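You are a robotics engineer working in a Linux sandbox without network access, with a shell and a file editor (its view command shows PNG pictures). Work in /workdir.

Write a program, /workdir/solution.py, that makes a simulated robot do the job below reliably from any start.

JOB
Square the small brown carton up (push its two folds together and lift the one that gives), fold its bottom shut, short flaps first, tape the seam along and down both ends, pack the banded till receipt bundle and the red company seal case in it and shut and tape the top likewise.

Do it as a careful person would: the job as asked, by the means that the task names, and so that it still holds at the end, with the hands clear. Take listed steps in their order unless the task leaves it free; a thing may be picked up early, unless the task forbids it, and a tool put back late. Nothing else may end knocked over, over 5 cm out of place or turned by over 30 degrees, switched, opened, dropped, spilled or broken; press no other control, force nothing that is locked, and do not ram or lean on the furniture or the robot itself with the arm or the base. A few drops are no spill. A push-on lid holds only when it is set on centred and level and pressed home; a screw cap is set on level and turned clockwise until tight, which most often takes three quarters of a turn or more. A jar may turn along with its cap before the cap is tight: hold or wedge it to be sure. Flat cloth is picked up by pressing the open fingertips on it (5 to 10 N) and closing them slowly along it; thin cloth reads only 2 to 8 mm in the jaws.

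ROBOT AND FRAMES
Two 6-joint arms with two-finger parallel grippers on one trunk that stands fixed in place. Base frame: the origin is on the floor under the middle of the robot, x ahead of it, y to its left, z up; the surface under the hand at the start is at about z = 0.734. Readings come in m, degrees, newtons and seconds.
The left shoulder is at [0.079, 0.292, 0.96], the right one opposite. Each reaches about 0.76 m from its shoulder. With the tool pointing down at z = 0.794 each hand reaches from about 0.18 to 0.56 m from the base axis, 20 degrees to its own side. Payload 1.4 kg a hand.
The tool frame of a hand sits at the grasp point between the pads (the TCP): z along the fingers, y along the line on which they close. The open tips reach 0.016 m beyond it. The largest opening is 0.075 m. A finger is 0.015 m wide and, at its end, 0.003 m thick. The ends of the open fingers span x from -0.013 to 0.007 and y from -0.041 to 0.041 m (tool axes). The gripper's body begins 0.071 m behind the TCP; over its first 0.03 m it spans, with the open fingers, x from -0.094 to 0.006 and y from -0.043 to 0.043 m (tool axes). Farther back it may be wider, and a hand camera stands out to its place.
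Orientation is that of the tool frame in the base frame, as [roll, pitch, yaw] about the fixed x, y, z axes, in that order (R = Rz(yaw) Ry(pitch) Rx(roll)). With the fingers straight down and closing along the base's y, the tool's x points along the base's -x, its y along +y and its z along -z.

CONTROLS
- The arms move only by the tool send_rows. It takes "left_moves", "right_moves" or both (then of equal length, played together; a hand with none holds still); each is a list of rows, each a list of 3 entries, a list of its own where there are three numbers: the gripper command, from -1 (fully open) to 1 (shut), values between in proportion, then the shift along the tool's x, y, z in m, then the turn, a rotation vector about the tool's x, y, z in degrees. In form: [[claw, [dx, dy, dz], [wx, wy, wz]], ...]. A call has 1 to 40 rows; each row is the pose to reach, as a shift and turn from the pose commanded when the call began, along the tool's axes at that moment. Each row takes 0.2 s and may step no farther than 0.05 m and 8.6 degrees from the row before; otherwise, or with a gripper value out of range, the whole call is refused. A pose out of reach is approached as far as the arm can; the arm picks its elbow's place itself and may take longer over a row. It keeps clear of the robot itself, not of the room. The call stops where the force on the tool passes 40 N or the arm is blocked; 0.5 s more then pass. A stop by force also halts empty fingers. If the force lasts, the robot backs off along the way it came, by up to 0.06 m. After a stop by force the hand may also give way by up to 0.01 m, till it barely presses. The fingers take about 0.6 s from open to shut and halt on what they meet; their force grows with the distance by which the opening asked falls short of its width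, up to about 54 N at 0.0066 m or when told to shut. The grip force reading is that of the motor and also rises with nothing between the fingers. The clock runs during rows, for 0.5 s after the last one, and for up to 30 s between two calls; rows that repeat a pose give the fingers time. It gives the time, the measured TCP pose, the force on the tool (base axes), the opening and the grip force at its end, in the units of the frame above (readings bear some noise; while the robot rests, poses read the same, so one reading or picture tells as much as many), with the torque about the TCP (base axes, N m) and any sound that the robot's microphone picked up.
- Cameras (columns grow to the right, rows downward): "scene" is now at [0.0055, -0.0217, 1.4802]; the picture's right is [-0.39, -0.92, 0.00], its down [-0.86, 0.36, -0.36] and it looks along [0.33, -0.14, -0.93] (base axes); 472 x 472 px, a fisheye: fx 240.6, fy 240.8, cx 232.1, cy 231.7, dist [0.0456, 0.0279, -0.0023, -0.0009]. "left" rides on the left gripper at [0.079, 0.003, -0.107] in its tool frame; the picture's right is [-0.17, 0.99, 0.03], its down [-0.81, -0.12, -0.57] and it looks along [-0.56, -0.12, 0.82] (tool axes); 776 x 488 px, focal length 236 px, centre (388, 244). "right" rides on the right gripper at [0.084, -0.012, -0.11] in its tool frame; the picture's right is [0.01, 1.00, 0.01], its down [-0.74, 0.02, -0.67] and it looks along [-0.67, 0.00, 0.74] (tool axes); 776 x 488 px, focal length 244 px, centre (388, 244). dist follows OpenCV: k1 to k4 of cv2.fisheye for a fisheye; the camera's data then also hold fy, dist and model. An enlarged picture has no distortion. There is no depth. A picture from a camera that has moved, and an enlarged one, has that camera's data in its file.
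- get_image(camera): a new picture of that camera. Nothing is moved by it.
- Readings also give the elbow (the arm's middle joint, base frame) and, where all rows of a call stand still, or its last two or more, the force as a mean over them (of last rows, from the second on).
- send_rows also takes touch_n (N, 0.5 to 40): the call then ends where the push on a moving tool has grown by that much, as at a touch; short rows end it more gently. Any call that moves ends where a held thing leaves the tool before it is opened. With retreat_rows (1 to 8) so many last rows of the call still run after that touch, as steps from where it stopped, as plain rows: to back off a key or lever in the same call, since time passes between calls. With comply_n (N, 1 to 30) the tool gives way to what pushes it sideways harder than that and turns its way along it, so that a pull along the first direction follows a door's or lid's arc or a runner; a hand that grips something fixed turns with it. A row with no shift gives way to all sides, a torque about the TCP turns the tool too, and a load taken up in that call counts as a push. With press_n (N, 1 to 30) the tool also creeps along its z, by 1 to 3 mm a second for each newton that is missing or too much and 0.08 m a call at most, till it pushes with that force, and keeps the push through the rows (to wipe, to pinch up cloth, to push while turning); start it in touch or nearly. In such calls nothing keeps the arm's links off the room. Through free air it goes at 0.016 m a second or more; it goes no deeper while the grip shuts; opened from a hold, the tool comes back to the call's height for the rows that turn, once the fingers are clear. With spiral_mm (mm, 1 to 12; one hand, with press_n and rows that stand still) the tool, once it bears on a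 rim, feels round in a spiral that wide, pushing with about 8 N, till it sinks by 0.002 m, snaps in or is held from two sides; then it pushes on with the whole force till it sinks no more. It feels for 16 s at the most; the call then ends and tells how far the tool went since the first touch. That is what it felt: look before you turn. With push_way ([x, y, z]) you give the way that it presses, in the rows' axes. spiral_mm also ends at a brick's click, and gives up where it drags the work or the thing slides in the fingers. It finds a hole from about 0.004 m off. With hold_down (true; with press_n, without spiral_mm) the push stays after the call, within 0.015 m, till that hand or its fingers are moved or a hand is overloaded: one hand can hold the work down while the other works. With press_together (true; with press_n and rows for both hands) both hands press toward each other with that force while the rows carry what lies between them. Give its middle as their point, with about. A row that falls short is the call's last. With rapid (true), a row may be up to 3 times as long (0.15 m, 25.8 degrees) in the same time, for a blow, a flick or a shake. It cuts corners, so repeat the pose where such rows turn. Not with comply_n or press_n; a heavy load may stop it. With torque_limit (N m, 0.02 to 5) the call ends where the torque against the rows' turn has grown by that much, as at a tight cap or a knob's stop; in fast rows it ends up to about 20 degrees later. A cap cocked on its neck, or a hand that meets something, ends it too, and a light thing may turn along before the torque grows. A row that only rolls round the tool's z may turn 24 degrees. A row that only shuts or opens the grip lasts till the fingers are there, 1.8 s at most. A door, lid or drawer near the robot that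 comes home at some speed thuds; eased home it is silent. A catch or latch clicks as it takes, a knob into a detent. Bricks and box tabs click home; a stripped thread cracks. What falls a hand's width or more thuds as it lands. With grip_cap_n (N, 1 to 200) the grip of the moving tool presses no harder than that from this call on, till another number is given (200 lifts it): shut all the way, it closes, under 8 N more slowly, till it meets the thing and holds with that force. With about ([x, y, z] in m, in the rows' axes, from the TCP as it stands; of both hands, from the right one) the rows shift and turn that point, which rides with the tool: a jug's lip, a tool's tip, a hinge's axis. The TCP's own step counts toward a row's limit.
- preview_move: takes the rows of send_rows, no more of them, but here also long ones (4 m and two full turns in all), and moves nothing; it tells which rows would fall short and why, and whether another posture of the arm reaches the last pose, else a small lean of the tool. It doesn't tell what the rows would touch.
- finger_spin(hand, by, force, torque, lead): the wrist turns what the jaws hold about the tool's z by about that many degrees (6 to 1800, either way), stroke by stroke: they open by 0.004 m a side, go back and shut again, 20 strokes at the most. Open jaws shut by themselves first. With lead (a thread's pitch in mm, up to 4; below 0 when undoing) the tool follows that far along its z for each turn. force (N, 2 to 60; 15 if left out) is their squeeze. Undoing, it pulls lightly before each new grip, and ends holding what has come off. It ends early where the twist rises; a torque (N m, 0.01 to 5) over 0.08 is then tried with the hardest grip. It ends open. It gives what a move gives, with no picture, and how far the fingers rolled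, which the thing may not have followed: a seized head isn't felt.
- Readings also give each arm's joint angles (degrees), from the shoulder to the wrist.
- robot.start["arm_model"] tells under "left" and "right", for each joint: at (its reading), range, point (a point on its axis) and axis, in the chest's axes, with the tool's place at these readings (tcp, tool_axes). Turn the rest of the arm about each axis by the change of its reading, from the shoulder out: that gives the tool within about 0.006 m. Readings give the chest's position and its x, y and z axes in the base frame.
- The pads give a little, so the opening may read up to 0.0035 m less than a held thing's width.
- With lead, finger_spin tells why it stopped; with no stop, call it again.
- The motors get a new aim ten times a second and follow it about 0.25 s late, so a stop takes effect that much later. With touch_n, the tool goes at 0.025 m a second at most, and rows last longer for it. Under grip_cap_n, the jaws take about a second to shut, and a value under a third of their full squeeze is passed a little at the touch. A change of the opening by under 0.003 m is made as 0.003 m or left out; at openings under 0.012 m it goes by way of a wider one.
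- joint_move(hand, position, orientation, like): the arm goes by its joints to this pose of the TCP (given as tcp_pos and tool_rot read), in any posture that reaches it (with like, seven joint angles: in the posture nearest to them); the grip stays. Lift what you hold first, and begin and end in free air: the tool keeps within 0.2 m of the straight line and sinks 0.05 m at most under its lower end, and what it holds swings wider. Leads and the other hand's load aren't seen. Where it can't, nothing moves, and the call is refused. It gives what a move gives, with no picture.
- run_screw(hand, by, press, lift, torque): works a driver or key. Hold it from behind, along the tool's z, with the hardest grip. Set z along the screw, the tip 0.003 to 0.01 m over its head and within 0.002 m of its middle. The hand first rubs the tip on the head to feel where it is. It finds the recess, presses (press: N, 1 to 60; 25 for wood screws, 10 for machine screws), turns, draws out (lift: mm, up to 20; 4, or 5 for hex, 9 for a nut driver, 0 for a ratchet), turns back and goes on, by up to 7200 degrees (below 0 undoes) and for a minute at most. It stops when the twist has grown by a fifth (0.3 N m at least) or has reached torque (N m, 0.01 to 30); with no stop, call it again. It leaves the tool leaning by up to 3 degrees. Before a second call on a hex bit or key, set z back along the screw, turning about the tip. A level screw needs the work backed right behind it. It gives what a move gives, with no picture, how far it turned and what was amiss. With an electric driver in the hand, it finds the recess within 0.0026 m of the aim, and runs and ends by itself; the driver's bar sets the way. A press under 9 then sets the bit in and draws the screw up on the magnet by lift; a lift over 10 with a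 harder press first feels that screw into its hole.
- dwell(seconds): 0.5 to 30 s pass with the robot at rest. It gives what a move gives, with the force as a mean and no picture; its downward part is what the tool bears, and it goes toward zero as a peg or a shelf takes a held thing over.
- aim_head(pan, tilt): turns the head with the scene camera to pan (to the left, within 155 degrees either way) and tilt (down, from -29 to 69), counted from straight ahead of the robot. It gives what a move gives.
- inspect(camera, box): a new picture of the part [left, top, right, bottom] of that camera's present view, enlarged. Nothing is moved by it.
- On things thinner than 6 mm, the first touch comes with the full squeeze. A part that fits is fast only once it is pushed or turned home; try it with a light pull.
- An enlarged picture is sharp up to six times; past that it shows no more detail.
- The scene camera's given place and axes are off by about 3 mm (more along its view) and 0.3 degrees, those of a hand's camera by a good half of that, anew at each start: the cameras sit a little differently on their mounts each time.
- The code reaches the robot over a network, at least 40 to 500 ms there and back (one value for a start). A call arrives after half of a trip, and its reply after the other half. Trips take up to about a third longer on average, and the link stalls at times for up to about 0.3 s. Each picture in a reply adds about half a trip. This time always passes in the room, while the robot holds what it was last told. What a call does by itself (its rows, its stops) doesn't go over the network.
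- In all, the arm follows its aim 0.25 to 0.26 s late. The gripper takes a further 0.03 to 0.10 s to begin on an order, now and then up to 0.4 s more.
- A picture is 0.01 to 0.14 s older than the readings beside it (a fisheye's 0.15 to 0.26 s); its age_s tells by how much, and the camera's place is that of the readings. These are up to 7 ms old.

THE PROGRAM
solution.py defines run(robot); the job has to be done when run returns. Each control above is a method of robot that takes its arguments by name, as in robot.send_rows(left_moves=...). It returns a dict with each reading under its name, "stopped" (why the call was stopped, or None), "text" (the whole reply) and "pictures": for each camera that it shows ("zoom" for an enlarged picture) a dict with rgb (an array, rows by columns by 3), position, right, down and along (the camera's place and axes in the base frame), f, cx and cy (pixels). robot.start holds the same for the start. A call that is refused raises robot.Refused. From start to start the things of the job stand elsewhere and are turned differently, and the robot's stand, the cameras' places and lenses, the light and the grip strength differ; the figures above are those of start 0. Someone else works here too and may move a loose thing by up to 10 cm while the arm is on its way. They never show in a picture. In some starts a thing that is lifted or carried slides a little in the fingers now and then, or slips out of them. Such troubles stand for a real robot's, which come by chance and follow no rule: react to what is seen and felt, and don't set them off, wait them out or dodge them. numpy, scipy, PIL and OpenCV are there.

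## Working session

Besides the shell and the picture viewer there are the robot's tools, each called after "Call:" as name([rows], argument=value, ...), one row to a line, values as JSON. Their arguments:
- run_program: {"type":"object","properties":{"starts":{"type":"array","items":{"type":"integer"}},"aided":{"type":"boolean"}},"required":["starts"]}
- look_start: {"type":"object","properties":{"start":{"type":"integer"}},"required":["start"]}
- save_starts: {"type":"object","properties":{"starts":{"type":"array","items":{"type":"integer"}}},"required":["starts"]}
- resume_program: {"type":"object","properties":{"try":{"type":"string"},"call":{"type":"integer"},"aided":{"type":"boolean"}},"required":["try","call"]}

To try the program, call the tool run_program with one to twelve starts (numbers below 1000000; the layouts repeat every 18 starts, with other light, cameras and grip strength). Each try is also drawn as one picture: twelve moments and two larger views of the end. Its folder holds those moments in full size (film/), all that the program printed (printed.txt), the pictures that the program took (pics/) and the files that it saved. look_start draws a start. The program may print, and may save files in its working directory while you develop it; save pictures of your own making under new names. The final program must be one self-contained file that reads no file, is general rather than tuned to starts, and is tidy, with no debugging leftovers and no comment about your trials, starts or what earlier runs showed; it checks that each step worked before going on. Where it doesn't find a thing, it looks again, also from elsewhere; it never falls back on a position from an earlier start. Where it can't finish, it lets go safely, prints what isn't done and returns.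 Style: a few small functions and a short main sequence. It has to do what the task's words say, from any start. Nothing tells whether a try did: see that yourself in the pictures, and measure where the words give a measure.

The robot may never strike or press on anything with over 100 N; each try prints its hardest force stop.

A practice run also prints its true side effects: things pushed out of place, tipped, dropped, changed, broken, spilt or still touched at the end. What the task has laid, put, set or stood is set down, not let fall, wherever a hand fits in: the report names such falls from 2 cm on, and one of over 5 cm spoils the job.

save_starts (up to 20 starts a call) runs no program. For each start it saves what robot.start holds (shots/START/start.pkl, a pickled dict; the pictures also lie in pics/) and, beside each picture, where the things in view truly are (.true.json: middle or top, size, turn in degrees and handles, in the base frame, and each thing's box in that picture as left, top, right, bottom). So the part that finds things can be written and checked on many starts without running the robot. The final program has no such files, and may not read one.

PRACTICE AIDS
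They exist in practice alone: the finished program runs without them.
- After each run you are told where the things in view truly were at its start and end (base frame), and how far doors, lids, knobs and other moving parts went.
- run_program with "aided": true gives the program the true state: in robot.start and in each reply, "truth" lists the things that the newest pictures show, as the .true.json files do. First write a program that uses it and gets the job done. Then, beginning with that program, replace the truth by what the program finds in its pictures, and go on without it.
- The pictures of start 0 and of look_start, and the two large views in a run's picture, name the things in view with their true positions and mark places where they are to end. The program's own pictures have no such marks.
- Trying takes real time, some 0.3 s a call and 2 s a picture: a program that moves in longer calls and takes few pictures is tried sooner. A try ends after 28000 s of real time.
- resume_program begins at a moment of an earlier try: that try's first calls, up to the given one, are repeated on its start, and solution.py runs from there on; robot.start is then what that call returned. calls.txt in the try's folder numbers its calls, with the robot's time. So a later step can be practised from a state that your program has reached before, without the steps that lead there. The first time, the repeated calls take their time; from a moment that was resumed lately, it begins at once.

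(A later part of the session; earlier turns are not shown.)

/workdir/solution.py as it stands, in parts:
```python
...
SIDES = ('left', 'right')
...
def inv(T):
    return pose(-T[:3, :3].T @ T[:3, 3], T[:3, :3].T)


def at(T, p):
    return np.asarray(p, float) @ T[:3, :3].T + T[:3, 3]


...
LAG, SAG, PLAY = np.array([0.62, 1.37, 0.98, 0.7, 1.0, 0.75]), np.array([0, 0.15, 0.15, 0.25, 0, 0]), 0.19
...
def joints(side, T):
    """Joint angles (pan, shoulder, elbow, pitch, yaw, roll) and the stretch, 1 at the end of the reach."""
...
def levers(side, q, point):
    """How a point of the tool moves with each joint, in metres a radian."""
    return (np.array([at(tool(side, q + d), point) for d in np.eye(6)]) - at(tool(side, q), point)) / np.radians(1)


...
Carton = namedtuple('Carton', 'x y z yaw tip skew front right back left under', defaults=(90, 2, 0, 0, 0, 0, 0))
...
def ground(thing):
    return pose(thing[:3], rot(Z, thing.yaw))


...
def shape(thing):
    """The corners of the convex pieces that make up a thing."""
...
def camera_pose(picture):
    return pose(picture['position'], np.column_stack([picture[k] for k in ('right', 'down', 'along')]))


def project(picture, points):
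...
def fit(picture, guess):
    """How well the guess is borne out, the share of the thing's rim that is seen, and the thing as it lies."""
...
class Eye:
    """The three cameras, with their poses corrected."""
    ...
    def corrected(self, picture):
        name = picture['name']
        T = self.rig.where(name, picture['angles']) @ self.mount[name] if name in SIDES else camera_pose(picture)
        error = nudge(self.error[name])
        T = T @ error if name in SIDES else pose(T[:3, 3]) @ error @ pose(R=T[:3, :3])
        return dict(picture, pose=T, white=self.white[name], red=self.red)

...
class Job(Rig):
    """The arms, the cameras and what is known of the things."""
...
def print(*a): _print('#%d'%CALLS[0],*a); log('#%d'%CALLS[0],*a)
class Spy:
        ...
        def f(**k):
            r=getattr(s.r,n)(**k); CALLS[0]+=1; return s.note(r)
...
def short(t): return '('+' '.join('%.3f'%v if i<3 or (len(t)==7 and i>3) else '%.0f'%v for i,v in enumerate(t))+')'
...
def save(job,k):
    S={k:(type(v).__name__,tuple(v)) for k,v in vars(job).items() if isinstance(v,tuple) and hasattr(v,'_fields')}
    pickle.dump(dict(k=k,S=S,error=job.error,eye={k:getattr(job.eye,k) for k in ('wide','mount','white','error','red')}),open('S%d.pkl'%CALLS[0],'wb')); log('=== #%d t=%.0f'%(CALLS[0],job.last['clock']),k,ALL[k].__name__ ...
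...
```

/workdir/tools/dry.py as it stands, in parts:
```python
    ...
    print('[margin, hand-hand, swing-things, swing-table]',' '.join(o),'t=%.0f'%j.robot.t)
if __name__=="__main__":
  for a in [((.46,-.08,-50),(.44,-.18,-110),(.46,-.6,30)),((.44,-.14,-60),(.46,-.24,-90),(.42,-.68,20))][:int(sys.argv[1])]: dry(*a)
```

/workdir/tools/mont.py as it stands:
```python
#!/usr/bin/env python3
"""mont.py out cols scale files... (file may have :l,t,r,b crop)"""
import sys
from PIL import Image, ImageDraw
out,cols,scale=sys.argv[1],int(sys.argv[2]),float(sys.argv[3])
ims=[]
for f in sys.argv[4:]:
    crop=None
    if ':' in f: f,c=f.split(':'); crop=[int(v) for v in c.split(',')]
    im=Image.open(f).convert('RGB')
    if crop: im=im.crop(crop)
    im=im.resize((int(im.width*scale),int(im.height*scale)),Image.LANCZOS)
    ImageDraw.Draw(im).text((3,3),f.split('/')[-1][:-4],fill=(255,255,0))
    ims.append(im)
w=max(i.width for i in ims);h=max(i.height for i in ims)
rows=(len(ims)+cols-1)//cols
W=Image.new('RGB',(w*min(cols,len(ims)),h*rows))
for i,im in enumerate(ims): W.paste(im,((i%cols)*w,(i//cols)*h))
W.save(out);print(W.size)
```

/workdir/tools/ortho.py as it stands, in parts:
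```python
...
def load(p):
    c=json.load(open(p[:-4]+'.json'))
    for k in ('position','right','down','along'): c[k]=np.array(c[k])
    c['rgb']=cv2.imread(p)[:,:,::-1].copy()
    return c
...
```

```bash
cd /workdir && cat dev/eye.py
```

```text
# ---------------------------------------------------------------- shapes

LONG, SHORT, CARD, FLAP, TOP = 0.21, 0.15, 0.0037, 0.0765, 0.053
FRONT, RIGHT, BACK, LEFT = range(4)
HINGES, INWARD = (0.0505, 0.0468, 0.0505, 0.0468), (-1, -1, 1, 1)
TABLE = 0.734
ROLLER = np.array([0.1415, -0.051, 0.029])

# The middle of a thing, the height that it rests on and its turn. A carton stands at tip 0 and lies at tip 90;
# skew is the angle between its walls; the rest are the angles of its upper (or near) flaps and of the others.
Carton = namedtuple('Carton', 'x y z yaw tip skew front right back left under', defaults=(90, 2, 0, 0, 0, 0, 0))
Gun = namedtuple('Gun', 'x y z yaw')
Tray = namedtuple('Tray', 'x y z yaw length width height', defaults=(0, 0.26, 0.23, 0.013))
Bundle = namedtuple('Bundle', Tray._fields, defaults=(0, 0.124, 0.054, 0.042))
Case = namedtuple('Case', Tray._fields, defaults=(0, 0.095, 0.034, 0.028))


def name_of(thing):
    return type(thing).__name__.lower()


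def ground(thing):
    return pose(thing[:3], rot(Z, thing.yaw))


def is_at(thing, place, distance, turn):
    return np.all(np.less(gap(ground(thing), ground(place)), (distance, turn)))


def between(a, b, t):
    return type(a)(*np.add(a, t * np.subtract(b, a)))


def placed(thing, place, **changes):
    return thing._make(place[:4] + thing[4:])._replace(**changes)


def block(corner, *edges):
    return corner + np.array(list(product((0, 1), repeat=3))) @ np.array(edges)


def middle(carton):
    """The pose of the carton's middle: x runs along its seams, z toward its upper flaps."""
    tip, skew, under = np.radians([carton.tip, carton.skew, carton.under])
    height = (CARD + SHORT / 2 * np.sin(skew)) * abs(np.sin(tip)) + (TOP + 0.074 * np.cos(under)) * np.cos(tip)
    return ground(carton) @ pose(Z * height, rot(X, carton.tip))


def hinge(carton, flap):
    """The pose of the middle of a flap's crease, with x along it."""
    R, sign = rot(Z, carton.skew), INWARD[flap]
    wall = pose(-X * sign * LONG / 2, R) if flap % 2 else pose(R[:, 0] * sign * SHORT / 2)
    return middle(carton) @ wall @ pose([0, sign * CARD / 2, HINGES[flap]])


def carton_shape(carton):
    pieces = []
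    for flap, (width, half, angle) in enumerate(zip((LONG, SHORT) * 2, HINGES, carton[6:10])):
        T, panel = hinge(carton, flap), block([-0.5, -CARD / 2, 0], X, Y * CARD, Z)
        pieces.append(at(T, panel * [width + 0.003, 1, -2 * half]))
        for drop, turn in ((0, angle), (2 * half, 180 - carton.under)):
            pieces.append(at(T @ pose(-Z * drop, rot(X, INWARD[flap] * turn)), panel * [width - 0.004, 1, FLAP]))
    return pieces


def shape(thing):
    """The corners of the convex pieces that make up a thing."""
    if isinstance(thing, Carton):
        return carton_shape(thing)
    if not isinstance(thing, Gun):
        return [at(ground(thing), block([-0.5, -0.5, 0], X, Y, Z) * thing[4:])]
    roll = [[0.036 + 0.054 * np.cos(a), 0.008 + 0.054 * np.sin(a), z]
            for a in np.radians(range(0, 360, 15)) for z in (0.005, 0.053)]
    handle = block([-0.1535, -0.029, 0.016], X * 0.12, Y * 0.022, Z * 0.026)
    return [at(ground(thing), roll), at(ground(thing), handle)]


# ---------------------------------------------------------------- pictures

CELL = 0.004
GRID = np.stack(np.meshgrid(np.arange(0.0, 0.95, CELL), np.arange(-0.95, 0.65, CELL), indexing='ij'), -1)


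def camera_pose(picture):
    return pose(picture['position'], np.column_stack([picture[k] for k in ('right', 'down', 'along')]))


def project(picture, points):
    x, y, z = np.moveaxis(at(inv(picture['pose']), points), -1, 0)
    scale = 1 / np.maximum(z, 0.01)
    if picture.get('model') == 'fisheye':
        angle = np.arctan2(np.hypot(x, y), z)
        scale = angle * np.polyval([*picture['dist'][::-1], 1], angle ** 2) / (np.hypot(x, y) + 1e-9)
    return np.stack([picture['cx'] - 0.5 + picture['f'] * scale * x,
                     picture['cy'] - 0.5 + picture.get('fy', picture['f']) * scale * y], -1)


def sample(image, pixels):
    return cv2.remap(image, pixels.astype(np.float32), None, cv2.INTER_LINEAR)


def white_of(picture):
    pixels = picture['rgb'].reshape(-1, 3)
    least = pixels.min(1)
    return np.median(pixels[least >= np.percentile(least, 95)], 0)


def tints(picture):
    """Per pixel: how much redder than green, how much greener than blue, how bright."""
    rgb = cv2.GaussianBlur((picture['rgb'] / picture['white']).astype(np.float32), (0, 0), 0.7)
    r, g, b = np.moveaxis(np.log(rgb + 0.04), -1, 0)
    return r - g, g - b, rgb.mean(-1)


def all_of(*tests):
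    return np.float32(np.clip(0.5 + np.min(tests, 0) / 0.16, 0, 1))


def brown(picture):
    red, yellow, _ = tints(picture)
    return all_of(red + 0.05, yellow - 0.15, yellow - red + 0.1)


def green(picture):
    red, yellow, _ = tints(picture)
    return all_of(-red - 0.08, yellow + 0.05)


def fiery(picture):
    red, yellow, _ = tints(picture)
    return all_of(np.maximum(red - 0.33, (yellow - 0.75) / 3))


def pale(picture):
    red, yellow, light = tints(picture)
    return all_of(0.22 - red, 0.3 - yellow, light - 0.4, np.maximum(red + 0.1, light - 0.7))


def deep_red(picture):
    return all_of((tints(picture)[0] - picture['red'] - 0.27) / 2)


def colour_of(thing):
    return {Carton: brown, Gun: fiery, Tray: fiery, Bundle: pale, Case: deep_red}[type(thing)]


def silhouette(size, pixel_sets):
    mask = np.zeros(size[:2], np.uint8)
    for pixels in pixel_sets:
        cv2.fillConvexPoly(mask, cv2.convexHull(np.round(pixels).astype(np.int32)), 1)
    return mask


def covered_by(picture, pieces):
    return silhouette(picture['rgb'].shape, [project(picture, piece) for piece in pieces]) > 0


def from_above(picture, image, level):
    return sample(image, project(picture, np.dstack([GRID, np.full(GRID.shape[:2], level)])))


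def cells(points):
    return (points[..., :2] - GRID[0, 0])[..., ::-1] / CELL


def shadows(picture, thing):
    """The cells of the table that the corners of a thing hide from the camera."""
    eye = picture['pose'][:3, 3]
    return [cells(eye + (p - eye) * (thing.z - eye[2]) / (p[:, 2:] - eye[2])) for p in shape(thing)]


def search(picture, guess, turns, radius):
    """The thing, turned and moved by about the radius at most, to where on the table it covers its colour best."""
    seen, height, found = from_above(picture, colour_of(guess)(picture), guess.z), picture['pose'][2, 3], []
    seen *= cv2.dilate(table_top(picture, guess.z)[0], np.ones((41, 41)))
    seen *= np.clip(2 - np.linalg.norm(GRID - guess[:2], axis=-1) / radius, 0, 1)
    for turn in turns:
        thing = guess._replace(yaw=guess.yaw + turn)
        pieces = shadows(picture, thing)
        corner = np.vstack(pieces).min(0) - 5
        mask = silhouette((np.vstack(pieces).max(0) - corner + 6).astype(int)[::-1], [p - corner for p in pieces])
        pattern = (2.0 * mask - cv2.dilate(mask, np.ones((9, 9)))).astype(np.float32)
        _, score, _, spot = cv2.minMaxLoc(cv2.matchTemplate(seen, pattern, cv2.TM_CCORR))
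        dy, dx = (spot - corner) * CELL * (height - np.vstack(shape(thing))[:, 2].mean()) / (height - thing.z)
        found.append((score / mask.sum(), thing._replace(x=thing.x + dx, y=thing.y + dy)))
    return max(found)[1]


def table_top(picture, level):
    """The cells of the whole table top, and those where it is bare."""
    bare = cv2.morphologyEx(np.uint8(from_above(picture, green(picture), level) > 0.5), cv2.MORPH_OPEN, np.ones((3, 3)))
    parts = cv2.connectedComponents(bare)[1]
    sizes = np.bincount(parts[parts > 0], minlength=1)
    large = np.argwhere(sizes[parts] > sizes.max() / 5)
    if not len(large):
        raise Trouble('the table is not in view')
    return silhouette(bare.shape, [large[:, ::-1]]), bare


def outline(picture, pieces):
    """Points on the rim of the shape as it is seen: weights of its corners, and outward normals."""
    pixels = [project(picture, piece) for piece in pieces]
    mask, corners, first = silhouette(picture['rgb'].shape, pixels), np.vstack(pixels), 0
    pick, weights, normals = np.eye(len(corners)), [], []
    for piece in pixels:
        ring = first + cv2.convexHull(piece.astype(np.float32), returnPoints=False)[:, 0]
        first += len(piece)
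        for a, b in zip(ring, np.roll(ring, -1)):
            edge = corners[b] - corners[a]
            count = min(int(np.hypot(*edge) / 6 + 0.3), 100)
            weights += [pick[a] + (pick[b] - pick[a]) * (k + 0.5) / count for k in range(count)]
            normals += [unit(edge[::-1] * [1, -1] + 1e-9)] * count
    weights, normals = np.array(weights), np.array(normals)
    outer = sample(1 - mask, (weights @ corners + 2 * normals)[None])[0] > 0
    return weights[outer], normals[outer]


def edges(picture, seen, pieces, reach):
    """Where the colour ends, near each point of the shape's rim that shows such an end."""
    weights, normals = outline(picture, pieces)
    points, steps = project(picture, weights @ np.vstack(pieces)), np.arange(-reach - 4, reach + 5)
    profile = sample(seen, points[:, None] + normals[:, None] * steps[:, None])
    last = np.clip(np.cumsum(profile - 0.5, 1).argmax(1), 3, len(steps) - 5)
    near = np.take_along_axis(profile, last[:, None] + np.arange(-3, 5), 1)
    clear = near[:, :3].mean(1) - near[:, -3:].mean(1) > 0.4
    offsets = steps[last] - 1.5 + near[:, 2:6].sum(1)
    return weights[clear], normals[clear], (points + normals * offsets[:, None])[clear], len(points)


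def refine(scene, colour, guess, spread, reaches, more=lambda views: []):
    """Fits numbers, within about their spread of the guess, till the rim of the pieces lies on that of the colour
    in all views; scene(numbers) gives the views and the pieces. Also gives the share of the rim that then does."""
    def errors(x):
        views, pieces = scene(x)
        return np.concatenate([*(((project(view, weights @ np.vstack(pieces)) - targets) * normals).sum(1)
                                 for view, (weights, normals, targets, _) in zip(views, found)), more(views)])

    x, seen = np.array(guess, float), [colour(view) for view in scene(guess)[0]]
    free = np.flatnonzero(spread)
    steps = np.diag(spread)[free]
    for reach in reaches:
        views, pieces = scene(x)
        found = [edges(view, s, pieces, reach) for view, s in zip(views, seen)]
        miss, change = errors(x), np.zeros(len(free))
        slope = np.array([errors(x + step / 100) - miss for step in steps]) * 100
        for _ in range(10):
            trust = slope * 0.1 / (1 + ((miss + change @ slope) * 5 / reach) ** 2)
            change = -np.linalg.solve(trust @ slope.T + np.eye(len(free)), trust @ miss + (x - guess)[free] / steps.sum(1))
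        x += change @ steps
    return x, (abs(errors(x)[:sum(len(f[0]) for f in found)]) < 3).sum() / max(1, sum(f[3] for f in found))


def leeway(thing):
    """How far each number of a thing may be off."""
    spread = [0.03, 0.03, 0, 12]
    if isinstance(thing, Carton):
        return spread + [0, 15 * (thing.skew > 5 and not thing.under)] + [8 * (thing.tip == 0)] * 4 + [0]
    return (spread + [0.006, 0.003, 0.002])[:len(thing)]


def fit(picture, guess):
    """How well the guess is borne out, the share of the thing's rim that is seen, and the thing as it lies."""
    def scene(x):
        return [picture], shape(guess._make(x))

    x, share = refine(scene, colour_of(guess), np.array(guess), leeway(guess), (60, 45, 30, 20, 12, 8, 6))
    return share - np.linalg.norm((x - guess)[:4] / [1, 1, 1, 300]), share, guess._make(x)


def like_spots(pictures):
    """Spots that two pictures show alike: the numbers of the two pictures, and the ray to the spot in each."""
    marks = [cv2.SIFT_create(1500).detectAndCompute(p['rgb'], None) for p in pictures]
    rays = [[unit([k.pt[0] + 0.25 - p['cx'], k.pt[1] + 0.25 - p['cy'], p['f']]) for k in keys]
            for p, (keys, _) in zip(pictures, marks)]
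    spots = [((i, j), (rays[i][best.queryIdx], rays[j][best.trainIdx]))
             for i, j in combinations(range(len(pictures)), 2)
             for best, second in cv2.BFMatcher().knnMatch(marks[i][1], marks[j][1], k=2)
             if best.distance < 0.7 * second.distance]
    pairs, rays = map(np.array, zip(*spots))
    off_the_hand = np.linalg.norm(rays[:, 0] - rays[:, 1], axis=1) > 0.02
    return pairs[off_the_hand], rays[off_the_hand]


def ray_misses(views, pairs, rays):
    """By how much the two rays to each spot miss each other, in thirds of a pixel."""
    poses = np.array([view['pose'] for view in views])[pairs]
    rays = np.einsum('nkij,nkj->nki', poses[..., :3, :3], rays)
    normals = np.cross(poses[:, :1, :3, 3] - poses[:, 1:, :3, 3], rays)
    return 720 * (normals[:, 0] * rays[:, 1]).sum(1) / (np.linalg.norm(normals, axis=(1, 2)) + 1e-9)


class Eye:
    """The three cameras, with their poses corrected."""

    def __init__(self, rig):
        self.rig, self.robot = rig, rig.robot
        self.robot.aim_head(pan=-15, tilt=60)
        rig.last = self.robot.dwell(seconds=1)
        self.wide = {name: self.robot.get_image(camera=name)['pictures'][name] for name in ('scene', *SIDES)}
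        self.mount = {s: inv(rig.reading(s)) @ camera_pose(self.wide[s]) for s in SIDES}
        self.white = {name: white_of(picture) for name, picture in self.wide.items()}
        self.error, self.red = {name: np.zeros(6) for name in self.wide}, 0

    def corrected(self, picture):
        name = picture['name']
        T = self.rig.where(name, picture['angles']) @ self.mount[name] if name in SIDES else camera_pose(picture)
        error = nudge(self.error[name])
        T = T @ error if name in SIDES else pose(T[:3, 3]) @ error @ pose(R=T[:3, :3])
        return dict(picture, pose=T, white=self.white[name], red=self.red)

    def picture(self, name='scene'):
        self.rig.last = self.robot.dwell(seconds=0.5)
        picture = self.robot.get_image(camera=name)['pictures'][name]
        return self.corrected(dict(picture, name=name, angles=name in SIDES and self.rig.angles(name)))

    def zoom(self, *things):
        wide = self.wide['scene']
        pixels = project(dict(wide, pose=camera_pose(wide)), np.vstack(sum(map(shape, things), [])))
        half = max(np.ptp(pixels, axis=0).max() * 0.56 + 8, 45)
        centre = np.clip((pixels.min(0) + pixels.max(0)) / 2, half, len(wide['rgb']) - 1 - half)
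        reply = self.robot.inspect(camera='scene', box=[int(v) for v in (*(centre - half), *(centre + half))])
        return self.corrected(dict(reply['pictures']['zoom'], name='scene'))

    def outlooks(self, side, thing):
        """Postures from which a hand's camera sees a flat thing."""
        corners = np.vstack(shape(thing))
        for ahead, aside, roll, distance in product((-0.2, 0.15, 0.5, 1), (-1.5, -1, -0.5, 0, 0.5, 1),
                                                    range(60, 301, 30), (0.26, 0.31, 0.38)):
            R = axes([ahead, aside, -1], rot(Z, roll) @ X)
            view = R @ unit([-0.45, 0, 1])
            T = pose(thing[:3] - view * distance - R @ self.mount[side][:3, 3], R)
            pixels = project(dict(self.wide[side], pose=T @ self.mount[side]), corners)
            if view[2] < -0.5 and (pixels > 0).all(1).mean() > 0.85 and margin(side, T) > 10 and T[2, 3] > thing.z + 0.12:
                yield joints(side, T)[0]

    def look_round(self, side, thing, count):
        """Pictures of a thing from a hand's camera, in postures as unlike as may be."""
        choices, chosen, pictures = list(self.outlooks(side, thing)), [PARKED[side]], []
        while len(chosen) <= min(count, len(choices)):
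            chosen.append(max(choices, key=lambda q: np.linalg.norm(q - np.array(chosen), axis=1).min()))
        for q in sorted(chosen[1:], key=lambda q: q[5]):
            self.rig.swing(**{side: tool(side, q)})
            pictures.append(self.picture(side))
        self.rig.park(side)
        return pictures

    def overviews(self):
        """Pictures of the table: from the head, then from either hand."""
        yield self.picture()
        for side, pan in zip(SIDES, (-25, 25)):
            self.rig.swing(**{side: tool(side, [pan, 5, 85, 75, 0, 0])})
            picture = self.picture(side)
            self.rig.park(side)
            yield picture

    def find(self, guesses, turns):
        """The likeliest of the guesses, fitted to the thing as it is now. Where none fits, the table is searched."""
        searches = ([search(picture, guess, turns, 0.25) for guess in guesses] for picture in self.overviews())
        for found in chain([guesses], searches):
            picture = self.zoom(*found)
            _, share, thing = max(fit(picture, guess) for guess in found)
            note('find', picture, found, thing, share)
            if share > 0.6:
                return thing
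        raise Trouble(f'the {name_of(thing)} is not to be seen as it should be')

    def still_there(self, thing):
        _, share, seen = fit(self.zoom(thing), thing)
        note('still', share, seen, thing)
        return share > 0.25 and is_at(seen, thing, 0.005, 3)

    def balance(self, pictures, carton):
        """Sets each camera's white by the colour of the card."""
        for name in self.white:
            card = [p['rgb'][covered_by(p, shape(carton))] for p in pictures if p['name'] == name]
            self.white[name] = np.median(np.vstack(card), 0) / [0.88, 0.76, 0.53]

    def calibrate(self, pictures, carton):
        """Finds the errors of the arms and cameras, and the table's height, from pictures of the flat carton."""
        def scene(x):
            self.rig.error.update(left=x[4:13], right=x[13:22])
            self.error.update(left=x[22:28], right=x[28:34], scene=x[34:40])
            return [self.corrected(p) for p in pictures], shape(Carton(*x[:4]))

        self.balance(pictures, carton)
        spots, arm = like_spots(pictures), [3] * 6 + [0.008, 0.005, 0.004]
        spread = np.r_[0.02, 0.02, 0.012, 5, arm, arm, np.repeat([1.2, 0.12, 1.2, 0.12, 2.5, 0.25], 3)]
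        x, share = refine(scene, brown, np.r_[carton[:4], np.zeros(36)], spread, (70, 50, 30, 14, 8, 5),
                          lambda views: ray_misses(views, *spots))
        scene(x)
        return Carton(*x[:4]), share
```

```bash
cd /workdir && cat dev/plan.py dev/job.py dev/dbg3.py dev/t1.py dev/all.py; cat e.sh b.sh l.sh z.sh
```

```text
# ---------------------------------------------------------------- places

def patch(start, end, half_width):
    return np.array(list(product(np.linspace(start, end, 11), np.linspace(-half_width, half_width, 7), [0])))


FLAT_ROOM, LYING_ROOM = patch(-0.18, 0.18, 0.125), patch(-0.21, 0.3, 0.125)
STANDING_ROOM, GUN_ROOM = patch(-0.107, 0.107, 0.077), patch(-0.15, 0.15, 0.06)


class Rehearsal:
    """Stands in for the robot and notes how near their limits the moves would take the arms."""

    def __init__(self, floor):
        self.floor, self.ease, self.jaws, self.goal = floor, np.inf, {}, {}

    def move(self, left=None, right=None, **pace):
        for side, way in zip(SIDES, (left, right)):
            if way is not None:
                way = np.reshape(way, (-1, 4, 4))
                self.ease, self.goal[side] = min(self.ease, ease(side, way)), way[-1]
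        if self.ease <= self.floor:
            raise Trouble('a place is out of reach')

    def approach(self, thing, left=None, right=None):
        self.move(left, right)

    def where(self, side):
        return self.goal[side]

    swing = move

    def __getattr__(self, name):
        return lambda *args, **kwargs: None


def distances(mask):
    """For each cell, how deep it lies in the mask; below 0 outside."""
    inner, outer = (cv2.distanceTransform(np.uint8(m), cv2.DIST_L2, 5) for m in (mask, ~mask))
    return (inner - outer) * CELL


def room_of(thing, room):
    return silhouette(GRID.shape, [cells(at(ground(thing), room))]) > 0


def best_place(wish, turns, room, top, taken, moves):
    """The place nearest to the wish with room around it and the moves well within reach, else the best one."""
    clear, inside, best = distances(~taken), distances(top > 0), (-30, wish)
    steps = np.arange(-0.24, 0.25, 0.02)
    for dx, dy, turn in sorted(product(steps, steps, turns), key=lambda d: np.linalg.norm(np.divide(d, [1, 1, 300]))):
        place = wish._replace(x=wish.x + dx, y=wish.y + dy, yaw=wish.yaw + turn)
        whole, core = cells(at(ground(place), [[room], [room * 0.45]]))
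        space = 400 * min(sample(clear, whole).min(), sample(inside, core).min())
        if space > best[0] + 1 and best[0] < 8:
            rehearsal = Rehearsal(best[0] + 1)
            try:
                moves(rehearsal, place)
                best = min(space, rehearsal.ease), place
            except Trouble:
                pass
    note('place', best)
    return best[1]


def work_standing(job, place):
    """The seam has to point past the left shoulder, or the gun's handle would meet the left arm."""
    job.ease, upright = 300 * at(inv(ground(place)), BASE['left'])[1], place._replace(under=90)
    pack(job, Bundle(0.4, 0.2, place.z), upright, 0.01)
    for carton in (place, upright):
        tape(job, carton)
        for flap in range(4):
            crease(job, carton, place, flap)
        fold(job, carton, (LEFT, RIGHT), 165)
        fold(job, carton, (BACK, FRONT), 90)
    true_up(job, place._replace(skew=60), place)


def work_lying(job, place, standing):
    stand_up(job, place._replace(skew=60), standing)
    square(job, place)
    lay_down(job, standing, place._replace(skew=90))


def work_gun(job, place):
    for grip in (WORK_GRIP, CARRY_GRIP):
        lift_gun(job, place, grip)


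def plan(picture, carton, gun):
    """Where the carton is to stand and to lie, and where the gun is to wait."""
    note('plan', picture, carton, gun)
    top, bare = table_top(picture, carton.z)
    loose = cv2.dilate(silhouette(top.shape, shadows(picture, carton) + shadows(picture, gun)) | room_of(gun, GUN_ROOM), np.ones((15, 15)))
    taken = cv2.morphologyEx(np.uint8(top > bare + loose), cv2.MORPH_OPEN, np.ones((7, 7))) > 0
    standing = best_place(Carton(0.43, -0.12, carton.z, -46, 0, 90), (-6, -3, 0, 3, 6), STANDING_ROOM, top,
                          taken | room_of(gun, GUN_ROOM), work_standing)
    lying = best_place(Carton(*standing[:3], -100), range(-30, 31, 10), LYING_ROOM, top, taken,
                       lambda job, place: work_lying(job, place, standing))
    taken |= room_of(carton, FLAT_ROOM) | room_of(lying, LYING_ROOM) | room_of(standing, FLAT_ROOM)
    return standing, lying, best_place(Gun(0.42, -0.56, gun.z, 40), range(-30, 31, 10), GUN_ROOM, top, taken, work_gun)

# ---------------------------------------------------------------- the job

class Job(Rig):
    """The arms, the cameras and what is known of the things."""

    def __init__(self, robot):
        super().__init__(robot)
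        self.eye = Eye(self)
        self.carton = self.standing = self.lying = self.gun = self.gun_home = self.gun_stand = None

    def approach(self, thing, left=None, right=None):
        """Goes near a thing and makes sure that it is still there; where the arms hide it, they make way once."""
        back = dict(self.goal)
        self.swing(left, right)
        if not self.eye.still_there(thing):
            self.swing(**back)
            if not self.eye.still_there(thing):
                raise Trouble(f'the {name_of(thing)} has been moved')
            self.swing(left, right)

    def attempt(self, moves, *args):
        """Makes the moves and clears the view. Tells whether they went through."""
        try:
            moves(self, *args)
            self.park()
            return True
        except Trouble as trouble:
            print(f'{moves.__name__}: {trouble}')
            self.let_go()
            return False

    def let_go(self):
        self.grip(**{s: min(WIDE, self.opening(s) + 0.012) for s in SIDES})
        for side in SIDES:
            with suppress(Trouble):
                self.move(**{side: easiest(side, [[backed(self.where(side), d)] for d in (0.1, 0.05, 0)])})
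                self.swing(**{side: tool(side, joints(side, self.goal[side])[0] - [0, 15, 0, 0, 0, 0])})
        self.park()

    def see_carton(self, *guesses):
        self.carton = self.eye.find([self.carton, *guesses], range(-45, 46, 5))
        return self.carton

    def see_gun(self, *guesses):
        self.gun = self.eye.find([self.gun, *guesses], range(-180, 180, 6))
        return self.gun


def tries(count):
    yield from range(count)
    raise Trouble(f'{count} tries have failed')


def calibrate(job):
    """Finds the flat carton and sets the arms and cameras right by pictures of it."""
    job.park()
    for _ in tries(3):
        guess = search(job.eye.picture(), Carton(0.4, -0.1, TABLE, -90), range(-85, 90, 5), 1)
        carton = job.eye.find([guess], range(-45, 46, 5))
        pictures = [job.eye.zoom(carton)]
        for side in SIDES:
            pictures += job.eye.look_round(side, carton, 8)
        if job.eye.still_there(carton):
            job.carton, share = job.eye.calibrate(pictures, carton)
            note('survey', job, None, pictures, share)
            if share > 0.4:
                return


def choose_places(job):
    overview = job.eye.picture()
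    job.gun = search(overview, Gun(0.45, -0.55, job.carton.z, 0), range(-180, 180, 6), 0.3)
    job.gun_home = job.see_gun()
    job.standing, job.lying, job.gun_stand = plan(overview, job.see_carton(), job.gun)


def carry_gun(job, place):
    lift_gun(job, job.gun, CARRY_GRIP)
    set_gun(job, place, CARRY_GRIP)


def put_gun(job, place):
    for _ in tries(5):
        if is_at(job.see_gun(place), place, 0.025, 8):
            return
        job.attempt(carry_gun, place)


def get_ready(job):
    calibrate(job)
    choose_places(job)
    put_gun(job, job.gun_stand)


def square_up(job):
    for _ in tries(9):
        carton = job.see_carton(job.lying, job.carton._replace(skew=60))
        if carton.skew > 40:
            return
        if is_at(carton, job.lying, 0.02, 8):
            job.attempt(square, carton)
        else:
            job.attempt(slide, carton, job.lying)


def stand(job):
    for _ in tries(4):
        place = placed(job.carton, job.standing, tip=0, back=-12)
        if job.see_carton(place).tip == 0:
            return
        job.attempt(stand_up, job.carton, place)


def make_true(job):
    for _ in tries(4):
        if abs(job.see_carton(placed(job.carton, job.standing, skew=90)).skew - 90) < 4:
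            return
        job.attempt(true_up, job.carton, job.standing)


def with_flaps(carton, flaps, angle):
    return carton._replace(**{carton._fields[6 + flap]: angle for flap in flaps})


def fold_flaps(job, flaps, push_to, rest):
    for flap in flaps:
        for _ in tries(3):
            if job.attempt(crease, job.see_carton(), job.standing, flap):
                break
        job.carton = with_flaps(job.carton, [flap], 20)
    for _ in tries(3):
        if job.attempt(fold, job.see_carton(), flaps, push_to):
            break
    job.carton = with_flaps(job.carton, flaps, rest)


def fold_short_flaps(job):
    fold_flaps(job, (LEFT, RIGHT), 165, 90)


def fold_long_flaps(job):
    fold_flaps(job, (BACK, FRONT), 90, 46)


def use_gun(job, carton):
    lift_gun(job, job.gun, WORK_GRIP)
    try:
        tape(job, carton)
    finally:
        set_gun(job, job.gun_stand, WORK_GRIP)


def is_taped(job, carton):
    """Whether the seam and both ends are yellower all along the tape's way than beside it."""
    def covered(picture, points):
        lanes = at(middle(carton), np.add(points, np.multiply.outer([[0], [-0.045], [0.045]], Y)))
        yellow = sample(tints(picture)[1], project(picture, lanes))
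        note('lane', picture, yellow[0] - yellow[1:].max(0))
        return (yellow[0] - yellow[1:].max(0) > 0.12).all()

    end = np.array([[0.107, 0, TOP - down] for down in (0.012, 0.025, 0.038)])
    if not covered(job.eye.zoom(carton), [*end * [-1, 1, 1], *np.linspace([-0.095, 0, TOP], [0.095, 0, TOP], 20)]):
        return False
    job.jaws['right'] = WIDE
    job.swing(right=middle(carton) @ hand([0.18, -0.07, 0.09], unit(Y - X), 20, -15))
    picture = job.eye.picture('right')
    job.park()
    return covered(picture, end)


def tape_seam(job):
    for _ in tries(3):
        put_gun(job, job.gun_stand)
        job.attempt(use_gun, job.see_carton())
        if is_taped(job, job.see_carton(with_flaps(job.carton, range(4), 90))):
            return


def turn_over(job):
    lying = job.lying._replace(skew=90, under=90)
    for _ in tries(4):
        if job.see_carton(lying).tip:
            return
        job.attempt(lay_down, job.carton, placed(job.carton, lying))


def is_packed(job, item):
    """Whether the thing shows through the carton's mouth."""
    picture = job.eye.zoom(job.see_carton())
    rim = at(middle(job.carton), list(product((-0.09, 0.09), (-0.06, 0.06), [HINGES[FRONT] + FLAP])))
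    mouth, whole = (covered_by(picture, pieces) for pieces in ([rim], shape(placed(item, job.carton))))
    note('lane', picture, (colour_of(item)(picture)[mouth] > 0.7).sum() / whole.sum())
    return (colour_of(item)(picture)[mouth] > 0.7).sum() > 0.1 * whole.sum()


def pack_goods(job):
    turns, floor = range(0, 180, 8), 2 * CARD
    tray = search(job.eye.picture(), Tray(0.5, 0.2, job.carton.z), turns, 0.25)
    red = tints(job.eye.zoom(tray))[0]
    job.eye.red = np.median(red[red > 0.35])
    for kind in (Bundle, Case):
        item = kind(tray.x, tray.y, tray.z + 0.004)
        for _ in tries(4):
            item = job.eye.find([search(job.eye.picture(), item, turns, 0.15)], turns)
            job.attempt(pack, item, job.see_carton(), floor)
            if is_packed(job, item):
                break
        floor += item.height


def return_gun(job):
    put_gun(job, job.gun_home)


STEPS = {'find the things': [get_ready],
         'square the carton up': [square_up, stand, make_true],
         'fold the bottom shut': [fold_short_flaps, fold_long_flaps],
         'tape the bottom': [tape_seam],
         'pack the goods': [turn_over, stand, pack_goods],
         'fold the top shut': [fold_short_flaps, fold_long_flaps],
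         'tape the top': [tape_seam],
         'put the tape gun back': [return_gun]}


def run(robot):
    job, to_do = Job(robot), list(STEPS)
    try:
        while to_do:
            for step in STEPS[to_do[0]]:
                step(job)
            to_do.pop(0)
    except Trouble as trouble:
        with suppress(Trouble):
            job.let_go()
            if job.gun_home:
                return_gun(job)
                to_do.pop()
        print(f'Given up: {trouble}. Not done: {", ".join(to_do)}.')
import pickle,time,os,glob,traceback
np.set_printoptions(precision=3, suppress=True, linewidth=200)
TRUTH={}; LOG=[]; CALLS=[0]; JOB=[]; OUT=[]
_print=print
def log(*a): OUT.append(' '.join(map(str,a))); open('log.txt','w').write('\n'.join(OUT)+'\n')
def print(*a): _print('#%d'%CALLS[0],*a); log('#%d'%CALLS[0],*a)
class Spy:
    def __init__(s,r): s.r=r; s.start=r.start; s.Refused=r.Refused; s.note(r.start)
    def note(s,r):
        if r.get('truth'):
            s.fresh={t['name'].replace('small brown carton','c').strip():t for t in r['truth']}; TRUTH.update(s.fresh)
        h=''.join(re.findall('heard:(.*)',r.get('text','')))
        if h: (print if re.sub('rip|snap|[, ]','',h) else log)('   heard',h)
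        return r
    def __getattr__(s,n):
        if n=='fresh': return {}
        def f(**k):
            r=getattr(s.r,n)(**k); CALLS[0]+=1; return s.note(r)
        return f
def errs(g,sides=SIDES):
    return ' '.join('%s e%s F%s'%(s[0],np.round((g.where(s)[:3,3]-g.goal[s][:3,3])*1000).astype(int),np.round(g.last[s+'_force']).astype(int)) for s in sides)
def short(t): return '('+' '.join('%.3f'%v if i<3 or (len(t)==7 and i>3) else '%.0f'%v for i,v in enumerate(t))+')'
def brief():
    o=[]; T=JOB[0].robot.fresh
    for n,t in sorted(T.items()):
        if 'wall' in n and n!=max(k for k in T if 'wall' in k): continue
        if 'now' in t and 'flap' in n and (abs(t['now'])<3 or 'bottom' in n and JOB[0].carton and JOB[0].carton.under and abs(t['now']-90)<2): continue
        if 'now' in t: o.append('%s=%.0f' % (''.join(w[0] for w in n.split()[1:]).upper(), t['now']))
    for a,b in (('c','c back wall'),('c left wall','c right wall')):
        if a in T and b in T: o.append('%s y%s t%s'%((np.add(T[a]['centre'],T[b]['centre'])/2),T[a].get('yaw'),T[a].get('tilt'))); break
    return ' '.join(o)
NAMES={'Gun':'red tape gun','Bundle':'banded till receipt bundle','Case':'red company seal case'}
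def note(kind,*a):
    if not JOB: return
    if kind=='place': log(' place %.0f'%a[0][0],short(a[0][1][:4]))
    if kind=='tips' and isinstance(a[0],Job): log('   tips',*[(at(inv(middle(a[2]))@a[0].where(s),Z*TIP)*1000).round() for s in SIDES],'aim',(at(inv(middle(a[2]))@a[1][0],Z*TIP)*1000).round())
    if kind=='short': print('  !!',[l[:200] for l in a[0].split('\n') if 'short by' in l or 'stop' in l],[f.name+':%d'%f.lineno for f in traceback.extract_stack()[-6:-3]])
    if kind=='lane': log('  lane',np.round(a[1],2))
    if kind=='still': log(' #%d still %.2f %.0f mm %.0f'%(CALLS[0],a[0],*np.multiply(gap(ground(a[1]),ground(a[2])),[1000,1])))
    if kind=='survey':
        log(' survey %.2f'%a[3],short(a[0].carton[:4]),a[0].error); pickle.dump(dict(pics=a[2],truth=dict(TRUTH),wide=a[0].eye.wide,mount=a[0].eye.mount,place0=a[0].carton[:4]),open('D.pkl','wb'))
    if kind=='plan': pickle.dump(dict(p=a[0],carton=tuple(a[1]),gun=tuple(a[2]),truth=dict(TRUTH)),open('P.pkl','wb'))
    if kind=='find':
        p,gs,t,sh=a; T=JOB[0].robot.fresh.get(NAMES.get(type(t).__name__))
        log(' #%d see %.2f'%(CALLS[0],sh),short(t),'|',brief() if isinstance(t,Carton) else T and (T['centre'],T.get('yaw'),T.get('tilt')) or '')
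        if sh<.7: LOG.append(dict(n=CALLS[0],p=p,guesses=[(type(g).__name__,tuple(g)) for g in gs],thing=(type(t).__name__,tuple(t)),share=sh,truth=dict(JOB[0].robot.fresh))); pickle.dump(LOG,open('L.pkl','wb'))
ALL=[s for v in STEPS.values() for s in v]
def save(job,k):
    S={k:(type(v).__name__,tuple(v)) for k,v in vars(job).items() if isinstance(v,tuple) and hasattr(v,'_fields')}
    pickle.dump(dict(k=k,S=S,error=job.error,eye={k:getattr(job.eye,k) for k in ('wide','mount','white','error','red')}),open('S%d.pkl'%CALLS[0],'wb')); log('=== #%d t=%.0f'%(CALLS[0],job.last['clock']),k,ALL[k].__name__ if k<len(ALL) else 'END')
def begin(robot,f=None):
    robot=Spy(robot)
    if f is None: job=Job(robot); job.k=0
    else:
        job=Job.__new__(Job); Rig.__init__(job,robot); D=pickle.load(open('/workdir/runs/'+f,'rb')); job.error=D['error']; job.eye=Eye.__new__(Eye); vars(job.eye).update({'red':0,**D['eye']},rig=job,robot=robot); job.k=D.get('k')
        for k,(t,v) in D['S'].items(): setattr(job,k,globals()[t](*v))
        for s in SIDES: job.goal[s]=job.where(s)
        CALLS[0]+=int(f.split('/S')[1][:-4])
    JOB.append(job); return job
def play(job,n=99):
    try:
        for k in range(job.k,min(job.k+n,len(ALL))): ALL[k](job); save(job,k+1)
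        print('OK')
    except Trouble as t: print('TROUBLE in',k,ALL[k].__name__,t)
def watch(job,label='',sides=SIDES):
    job.eye.zoom(job.carton._replace(tip=0,skew=90,under=0),job.carton); log('  #%d'%CALLS[0],label,errs(job,sides),'op',*['%.1f'%(job.opening(s)*1000) for s in sides],brief())
def watching(job,every=None,fast=.2):
    mv=job.move
    def move(left=None,right=None,**k):
        W=[None if w is None else np.reshape(w,(-1,4,4)) for w in (left,right)]; n=max(len(w) for w in W if w is not None); slow=k.get('speed',.15)<fast; e=every if every and slow else n
        for i in range(0,n,e):
            try: mv(*[None if w is None else w[i:i+e] for w in W],**k)
            finally:
                if slow: watch(job,sides=[s for s,w in zip(SIDES,W) if w is not None])
    job.move=move
def run(robot):
    job=begin(robot,'068_start8/S178.pkl'); c=job.see_carton(); M=middle(c); job.jaws['left']=WIDE
    before, across, _ = easiest('left', (hovering([M @ hand([-0.06, 0, TOP], X, pitch)], 0.09) for pitch in PITCHES[1:])); log((inv(M)@across)[:3,2])
    job.swing(left=before)
    for h in (.06,.048,.04,.032,.024,.016):
        job.move(left=above(across,h),speed=.05); job.eye.picture('left'); watch(job,(at(inv(M)@job.where('left'),Z*TIP)*1000).round(),['left'])
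def run(robot): play(begin(robot))
#!/bin/bash
# e.sh part <<EOF python using put()/rep() EOF : edit, then build with the test part
cd /workdir; (echo "import sys; sys.path+=['tools']; from sub import *"; cat) | python3 - && ./b.sh geo eye moves plan job dbg3 ${1:-t1}
#!/bin/bash
# b.sh part1 part2 ... : concatenates dev parts into solution.py
cd /workdir; : > solution.py; for p in "$@"; do cat dev/$p.py >> solution.py; echo >> solution.py; done; python3 -c "import solution"
#!/bin/bash
# l.sh run from to : log lines between call numbers
awk -v a=${2:-0} -v b=${3:-9999} '{if (match($0,/#[0-9]+/)) n=substr($0,RSTART+1,RLENGTH-1)+0} n>=a && n<=b' /workdir/runs/$1*/log.txt | grep -v -E "still .* [0-2] mm|!!" | sed -E 's/\(0\.([0-9]+) (-?)0\.([0-9]+) 0\.[0-9]+/(\1 \2\3/; s/ +/ /g; s/ t90//' | cut -c1-170
#!/bin/bash
# z.sh cols scale lastN [run-dir] : montage of the last N zoom pictures of the latest run
cd /workdir; d=${4:-$(ls -dt runs/*/ | head -1)}; tools/mont.py /tmp/m.png $1 $2 $(ls -v $d/pics/*zoom.png | tail -n $3)
```

```bash
cd /workdir && ls runs | tail -8; cat runs/070*/log.txt; ls runs/070*/pics | head -40; tools/mont.py /tmp/m.png 3 0.7 $(ls -v runs/070*/pics/*left.png | tail -n 6); df -h /workdir | tail -1; nproc
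```

```text
065_start0
066_start0
067_start0
068_start12
068_start4
068_start8
069_start8
070_start8
 #182 see 0.92 (0.428 -0.121 0.735 -46 0 87 40 85 39 86 0) | FBF=40
[ 0.643  0.    -0.766]
  #187 [-62.  -4. 110.] l e[-4 -2 -2] F[ 2 -2  4] op 75.0 BBF=40 FBF=40 LBF=89 RBF=89 RW=87 [ 0.435 -0.12   0.859] y-46.0 t90
  #191 [-58.  -4. 104.] l e[-2 -5  3] F[ 2 -2  6] op 75.0 BBF=46 FBF=40 LBF=89 RBF=89 RW=87 [ 0.441 -0.12   0.859] y-47.0 t90
  #195 [-56.  -4.  99.] l e[ 0 -6  5] F[ 1 -2  5] op 75.0 BBF=51 FBF=40 LBF=89 RBF=89 RW=87 [ 0.445 -0.119  0.859] y-47.0 t90
  #199 [-54.  -4.  93.] l e[ 1 -7  8] F[ 0 -1  6] op 75.0 BBF=56 FBF=40 LBF=89 RBF=89 RW=87 [ 0.448 -0.117  0.859] y-48.0 t90
  #203 [-53.  -5.  89.] l e[ 1 -8 12] F[ 0 -2  6] op 75.0 BBF=60 FBF=40 LBF=89 RBF=89 RW=87 [ 0.451 -0.117  0.859] y-48.0 t90
  #207 [-52.  -5.  83.] l e[ 1 -8 13] F[ 0 -1  7] op 75.0 BBF=65 BTF=4 FBF=40 LBF=89 RBF=89 RW=87 [ 0.453 -0.115  0.859] y-48.0 t90
220_zoom.json
220_zoom.png
224_left.json
224_left.png
225_zoom.json
225_zoom.png
228_left.json
228_left.png
229_zoom.json
229_zoom.png
233_left.json
233_left.png
234_zoom.json
234_zoom.png
237_left.json
237_left.png
238_zoom.json
238_zoom.png
241_left.json
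241_left.png
242_zoom.json
242_zoom.png
245_left.json
245_left.png
246_zoom.json
246_zoom.png
(1629, 682)
/dev/vda        252G  2.8G   79G   4% /
2
```

View /tmp/m.png

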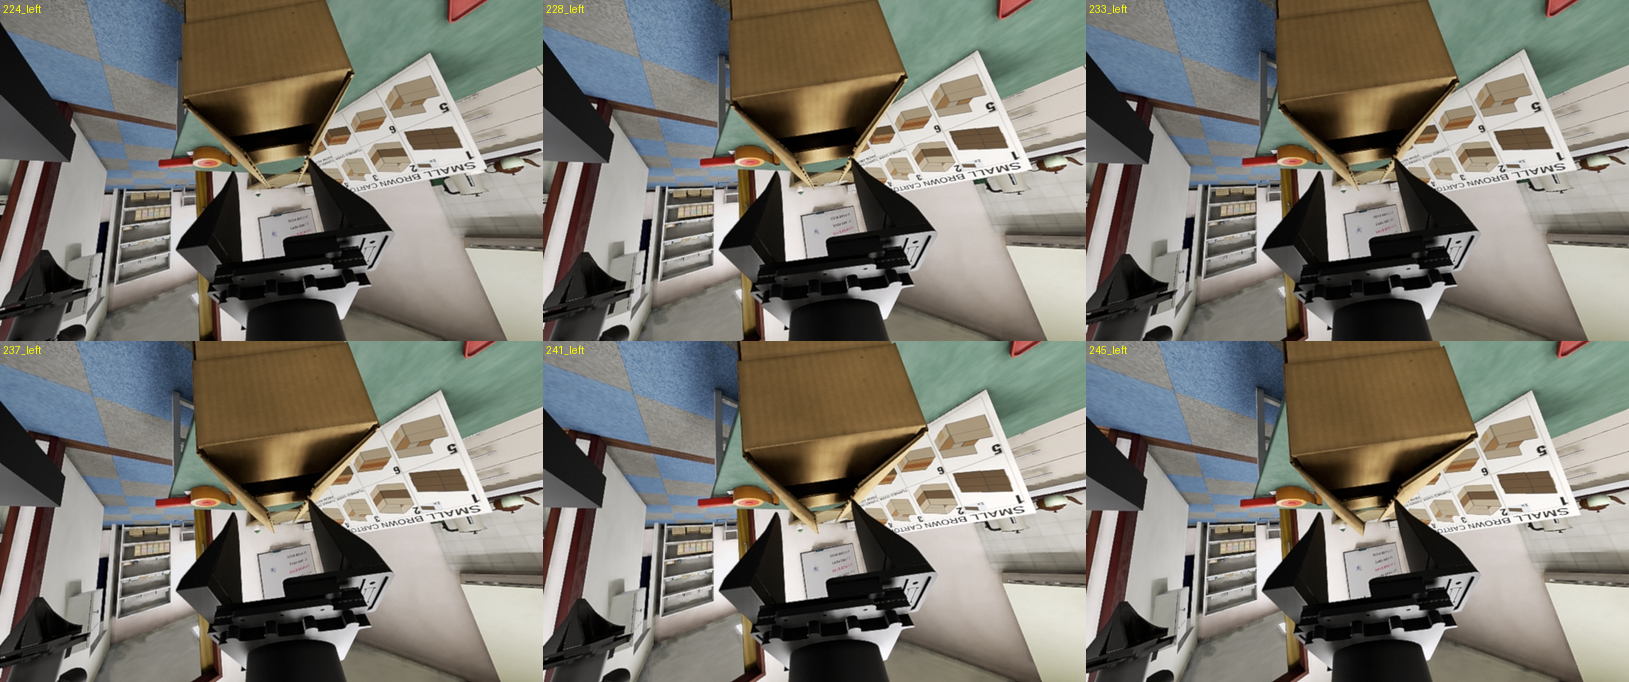

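```bash
cd /workdir && cat > tools/handfit.py <<'E'
import sys,json; sys.path.insert(0,'/workdir')
from solution import *
from PIL import Image
def load_job(f):
    D=pickle.load(open('/workdir/runs/'+f,'rb'))
    job=Job.__new__(Job); job.error=D['error']; job.lead={s:np.zeros(6) for s in SIDES}; job.eye=Eye.__new__(Eye); vars(job.eye).update({'red':0,**D['eye']},rig=job)
    for k,(t,v) in D['S'].items(): setattr(job,k,globals()[t](*v))
    return job
def load_pic(job,f,name):
    p=json.load(open(f.replace('.png','.json'))); p['rgb']=np.array(Image.open(f).convert('RGB'))
    ang=None
    if name in SIDES:
        q=joints(name,camera_pose(p)@inv(job.eye.mount[name]))[0]
        ang=q-PLAY*np.r_[0,0,0,np.tanh(levers(name, q, [-0.035, 0, -0.105])[3:, 2] / 0.012)]
    return job.eye.corrected(dict(p,name=name,angles=ang))
def draw(p,things,out=None):
    im=p['rgb'].copy()
    for t,col in zip(things,((255,0,0),(0,255,0),(0,0,255),(255,255,0))):
        for piece in shape(t):
            cv2.polylines(im,[cv2.convexHull(np.round(project(p,piece)).astype(np.int32))],True,col,1)
    if out: Image.fromarray(im).save(out)
    return im
if __name__=='__main__':
    job=load_job('068_start8/S178.pkl'); print(job.error, job.eye.error)
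    p=load_pic(job,'runs/070_start8/pics/224_left.png','left'); print([k for k in p])
    c=Carton(0.428,-0.121,0.735,-46,0,87,40,85,39,86,0)
    s,sh,t=fit(p,c); print(sh,short(t), at(inv(ground(c)),t[:3]))
    draw(p,[c,t],'/tmp/m.png')
E
python3 tools/handfit.py; grep -h survey runs/068*/log.txt; for s in 4 12 8; do ./l.sh 068_start$s 0 190 | grep see | cut -c1-150 | awk 'NR%3==1'; echo; done
```

```text
#0 {'left': array([-0.283,  0.177,  0.751,  0.73 ,  0.578,  2.962,  0.005, -0.003,  0.001]), 'right': array([ 0.105,  0.519, -0.025,  1.055, -0.433, -2.957,  0.001,  0.003,  0.002])} {'scene': array([-0.547, -0.236, -0.979, -0.07 ,  0.328,  0.021]), 'left': array([-0.479, -0.148, -1.649,  0.009,  0.086,  0.078]), 'right': array([ 0.563, -0.11 ,  1.289, -0.278,  0.078,  0.065])}
#0 ['position', 'right', 'down', 'along', 'f', 'cx', 'cy', 'age_s', 'rgb', 'name', 'angles', 'pose', 'white', 'red']
#0 0.715 (0.433 -0.121 0.735 -46 0 87 40 79 45 81 0) [0.004 0.004 0.   ]
 survey 0.91 (0.391 -0.075 0.735 -90) {'left': array([-0.067,  0.925,  0.266,  1.913,  0.314,  3.367,  0.009, -0.001,  0.002]), 'right': array([-1.017,  1.033,  0.283,  1.429,  2.646, -2.611,  0.005, -0.001,  0.003])}
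 survey 0.88 (0.378 -0.254 0.742 -82) {'left': array([ 0.129,  0.759,  0.012,  0.373, -1.239, -7.374,  0.002,  0.003,  0.001]), 'right': array([ 0.605,  0.588,  0.099, -1.348, -2.162, -0.112, -0.007, -0.001,  0.006])}
 survey 0.91 (0.501 -0.176 0.735 -101) {'left': array([-0.283,  0.177,  0.751,  0.73 ,  0.578,  2.962,  0.005, -0.003,  0.001]), 'right': array([ 0.105,  0.519, -0.025,  1.055, -0.433, -2.957,  0.001,  0.003,  0.002])}
 #12 see 0.81 (386 -256 -83 90 2 0 0 0 0 0) | BW=178 [ 0.384 -0.249 0.746] y-82.0 t0
 #70 see 0.75 (451 -561 -28) | ([0.458, -0.557, 0.769], -27.0, 0)
 #87 see 1.00 (421 -221 -96 90 2 0 0 0 0 0) | 
 #110 see 0.76 (424 -238 -99 90 63 0 0 0 0 0) | RW=62 [ 0.429 -0.233 0.81 ] y-98.0 t0
 #125 see 0.83 (434 -138 -43 0 58 -0 -0 -9 2 0) | 
 #145 see 0.87 (432 -114 -43 0 87 0 2 -8 17 0) | 
 #173 see 0.77 (430 -125 -46 0 87 -1 90 18 87 0) | 
 #190 see 0.71 (427 -126 -46 0 87 44 90 51 88 0) | FBF=42

 #12 see 1.00 (400 -077 -90 90 2 0 0 0 0 0) | 
 #69 see 0.93 (375 -450 17) | ([0.381, -0.451, 0.765], 17.0, 0)
 #86 see 1.00 (459 -103 -91 90 2 0 0 0 0 0) | 
 #106 see 1.00 (431 -109 -99 90 2 0 0 0 0 0) | 
 #127 see 0.87 (432 -129 -42 0 56 -1 1 -6 1 0) | 
 #139 see 0.83 (424 -123 -45 0 87 0 2 -4 2 0) | 
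 #164 see 0.79 (423 -119 -49 0 86 -1 89 -7 95 0) | 
 #189 see 0.81 (439 -580 40) | ([0.446, -0.582, 0.765], 39.0, 0)

 #12 see 0.98 (508 -176 -101 90 2 0 0 0 0 0) | 
 #69 see 0.79 (553 -517 -3) | 
 #86 see 0.98 (468 -135 -92 90 2 0 0 0 0 0) | 
 #106 see 0.89 (439 -135 -104 90 65 0 0 0 0 0) | 
 #118 see 0.83 (439 -126 -44 0 58 -0 0 -8 2 0) | 
 #138 see 0.88 (429 -114 -44 0 85 1 0 -6 21 0) | 
 #163 see 0.88 (432 -123 -46 0 87 -1 89 18 90 0) | 
 #180 see 0.92 (428 -121 -46 0 87 40 85 40 86 0) | FBF=40
```

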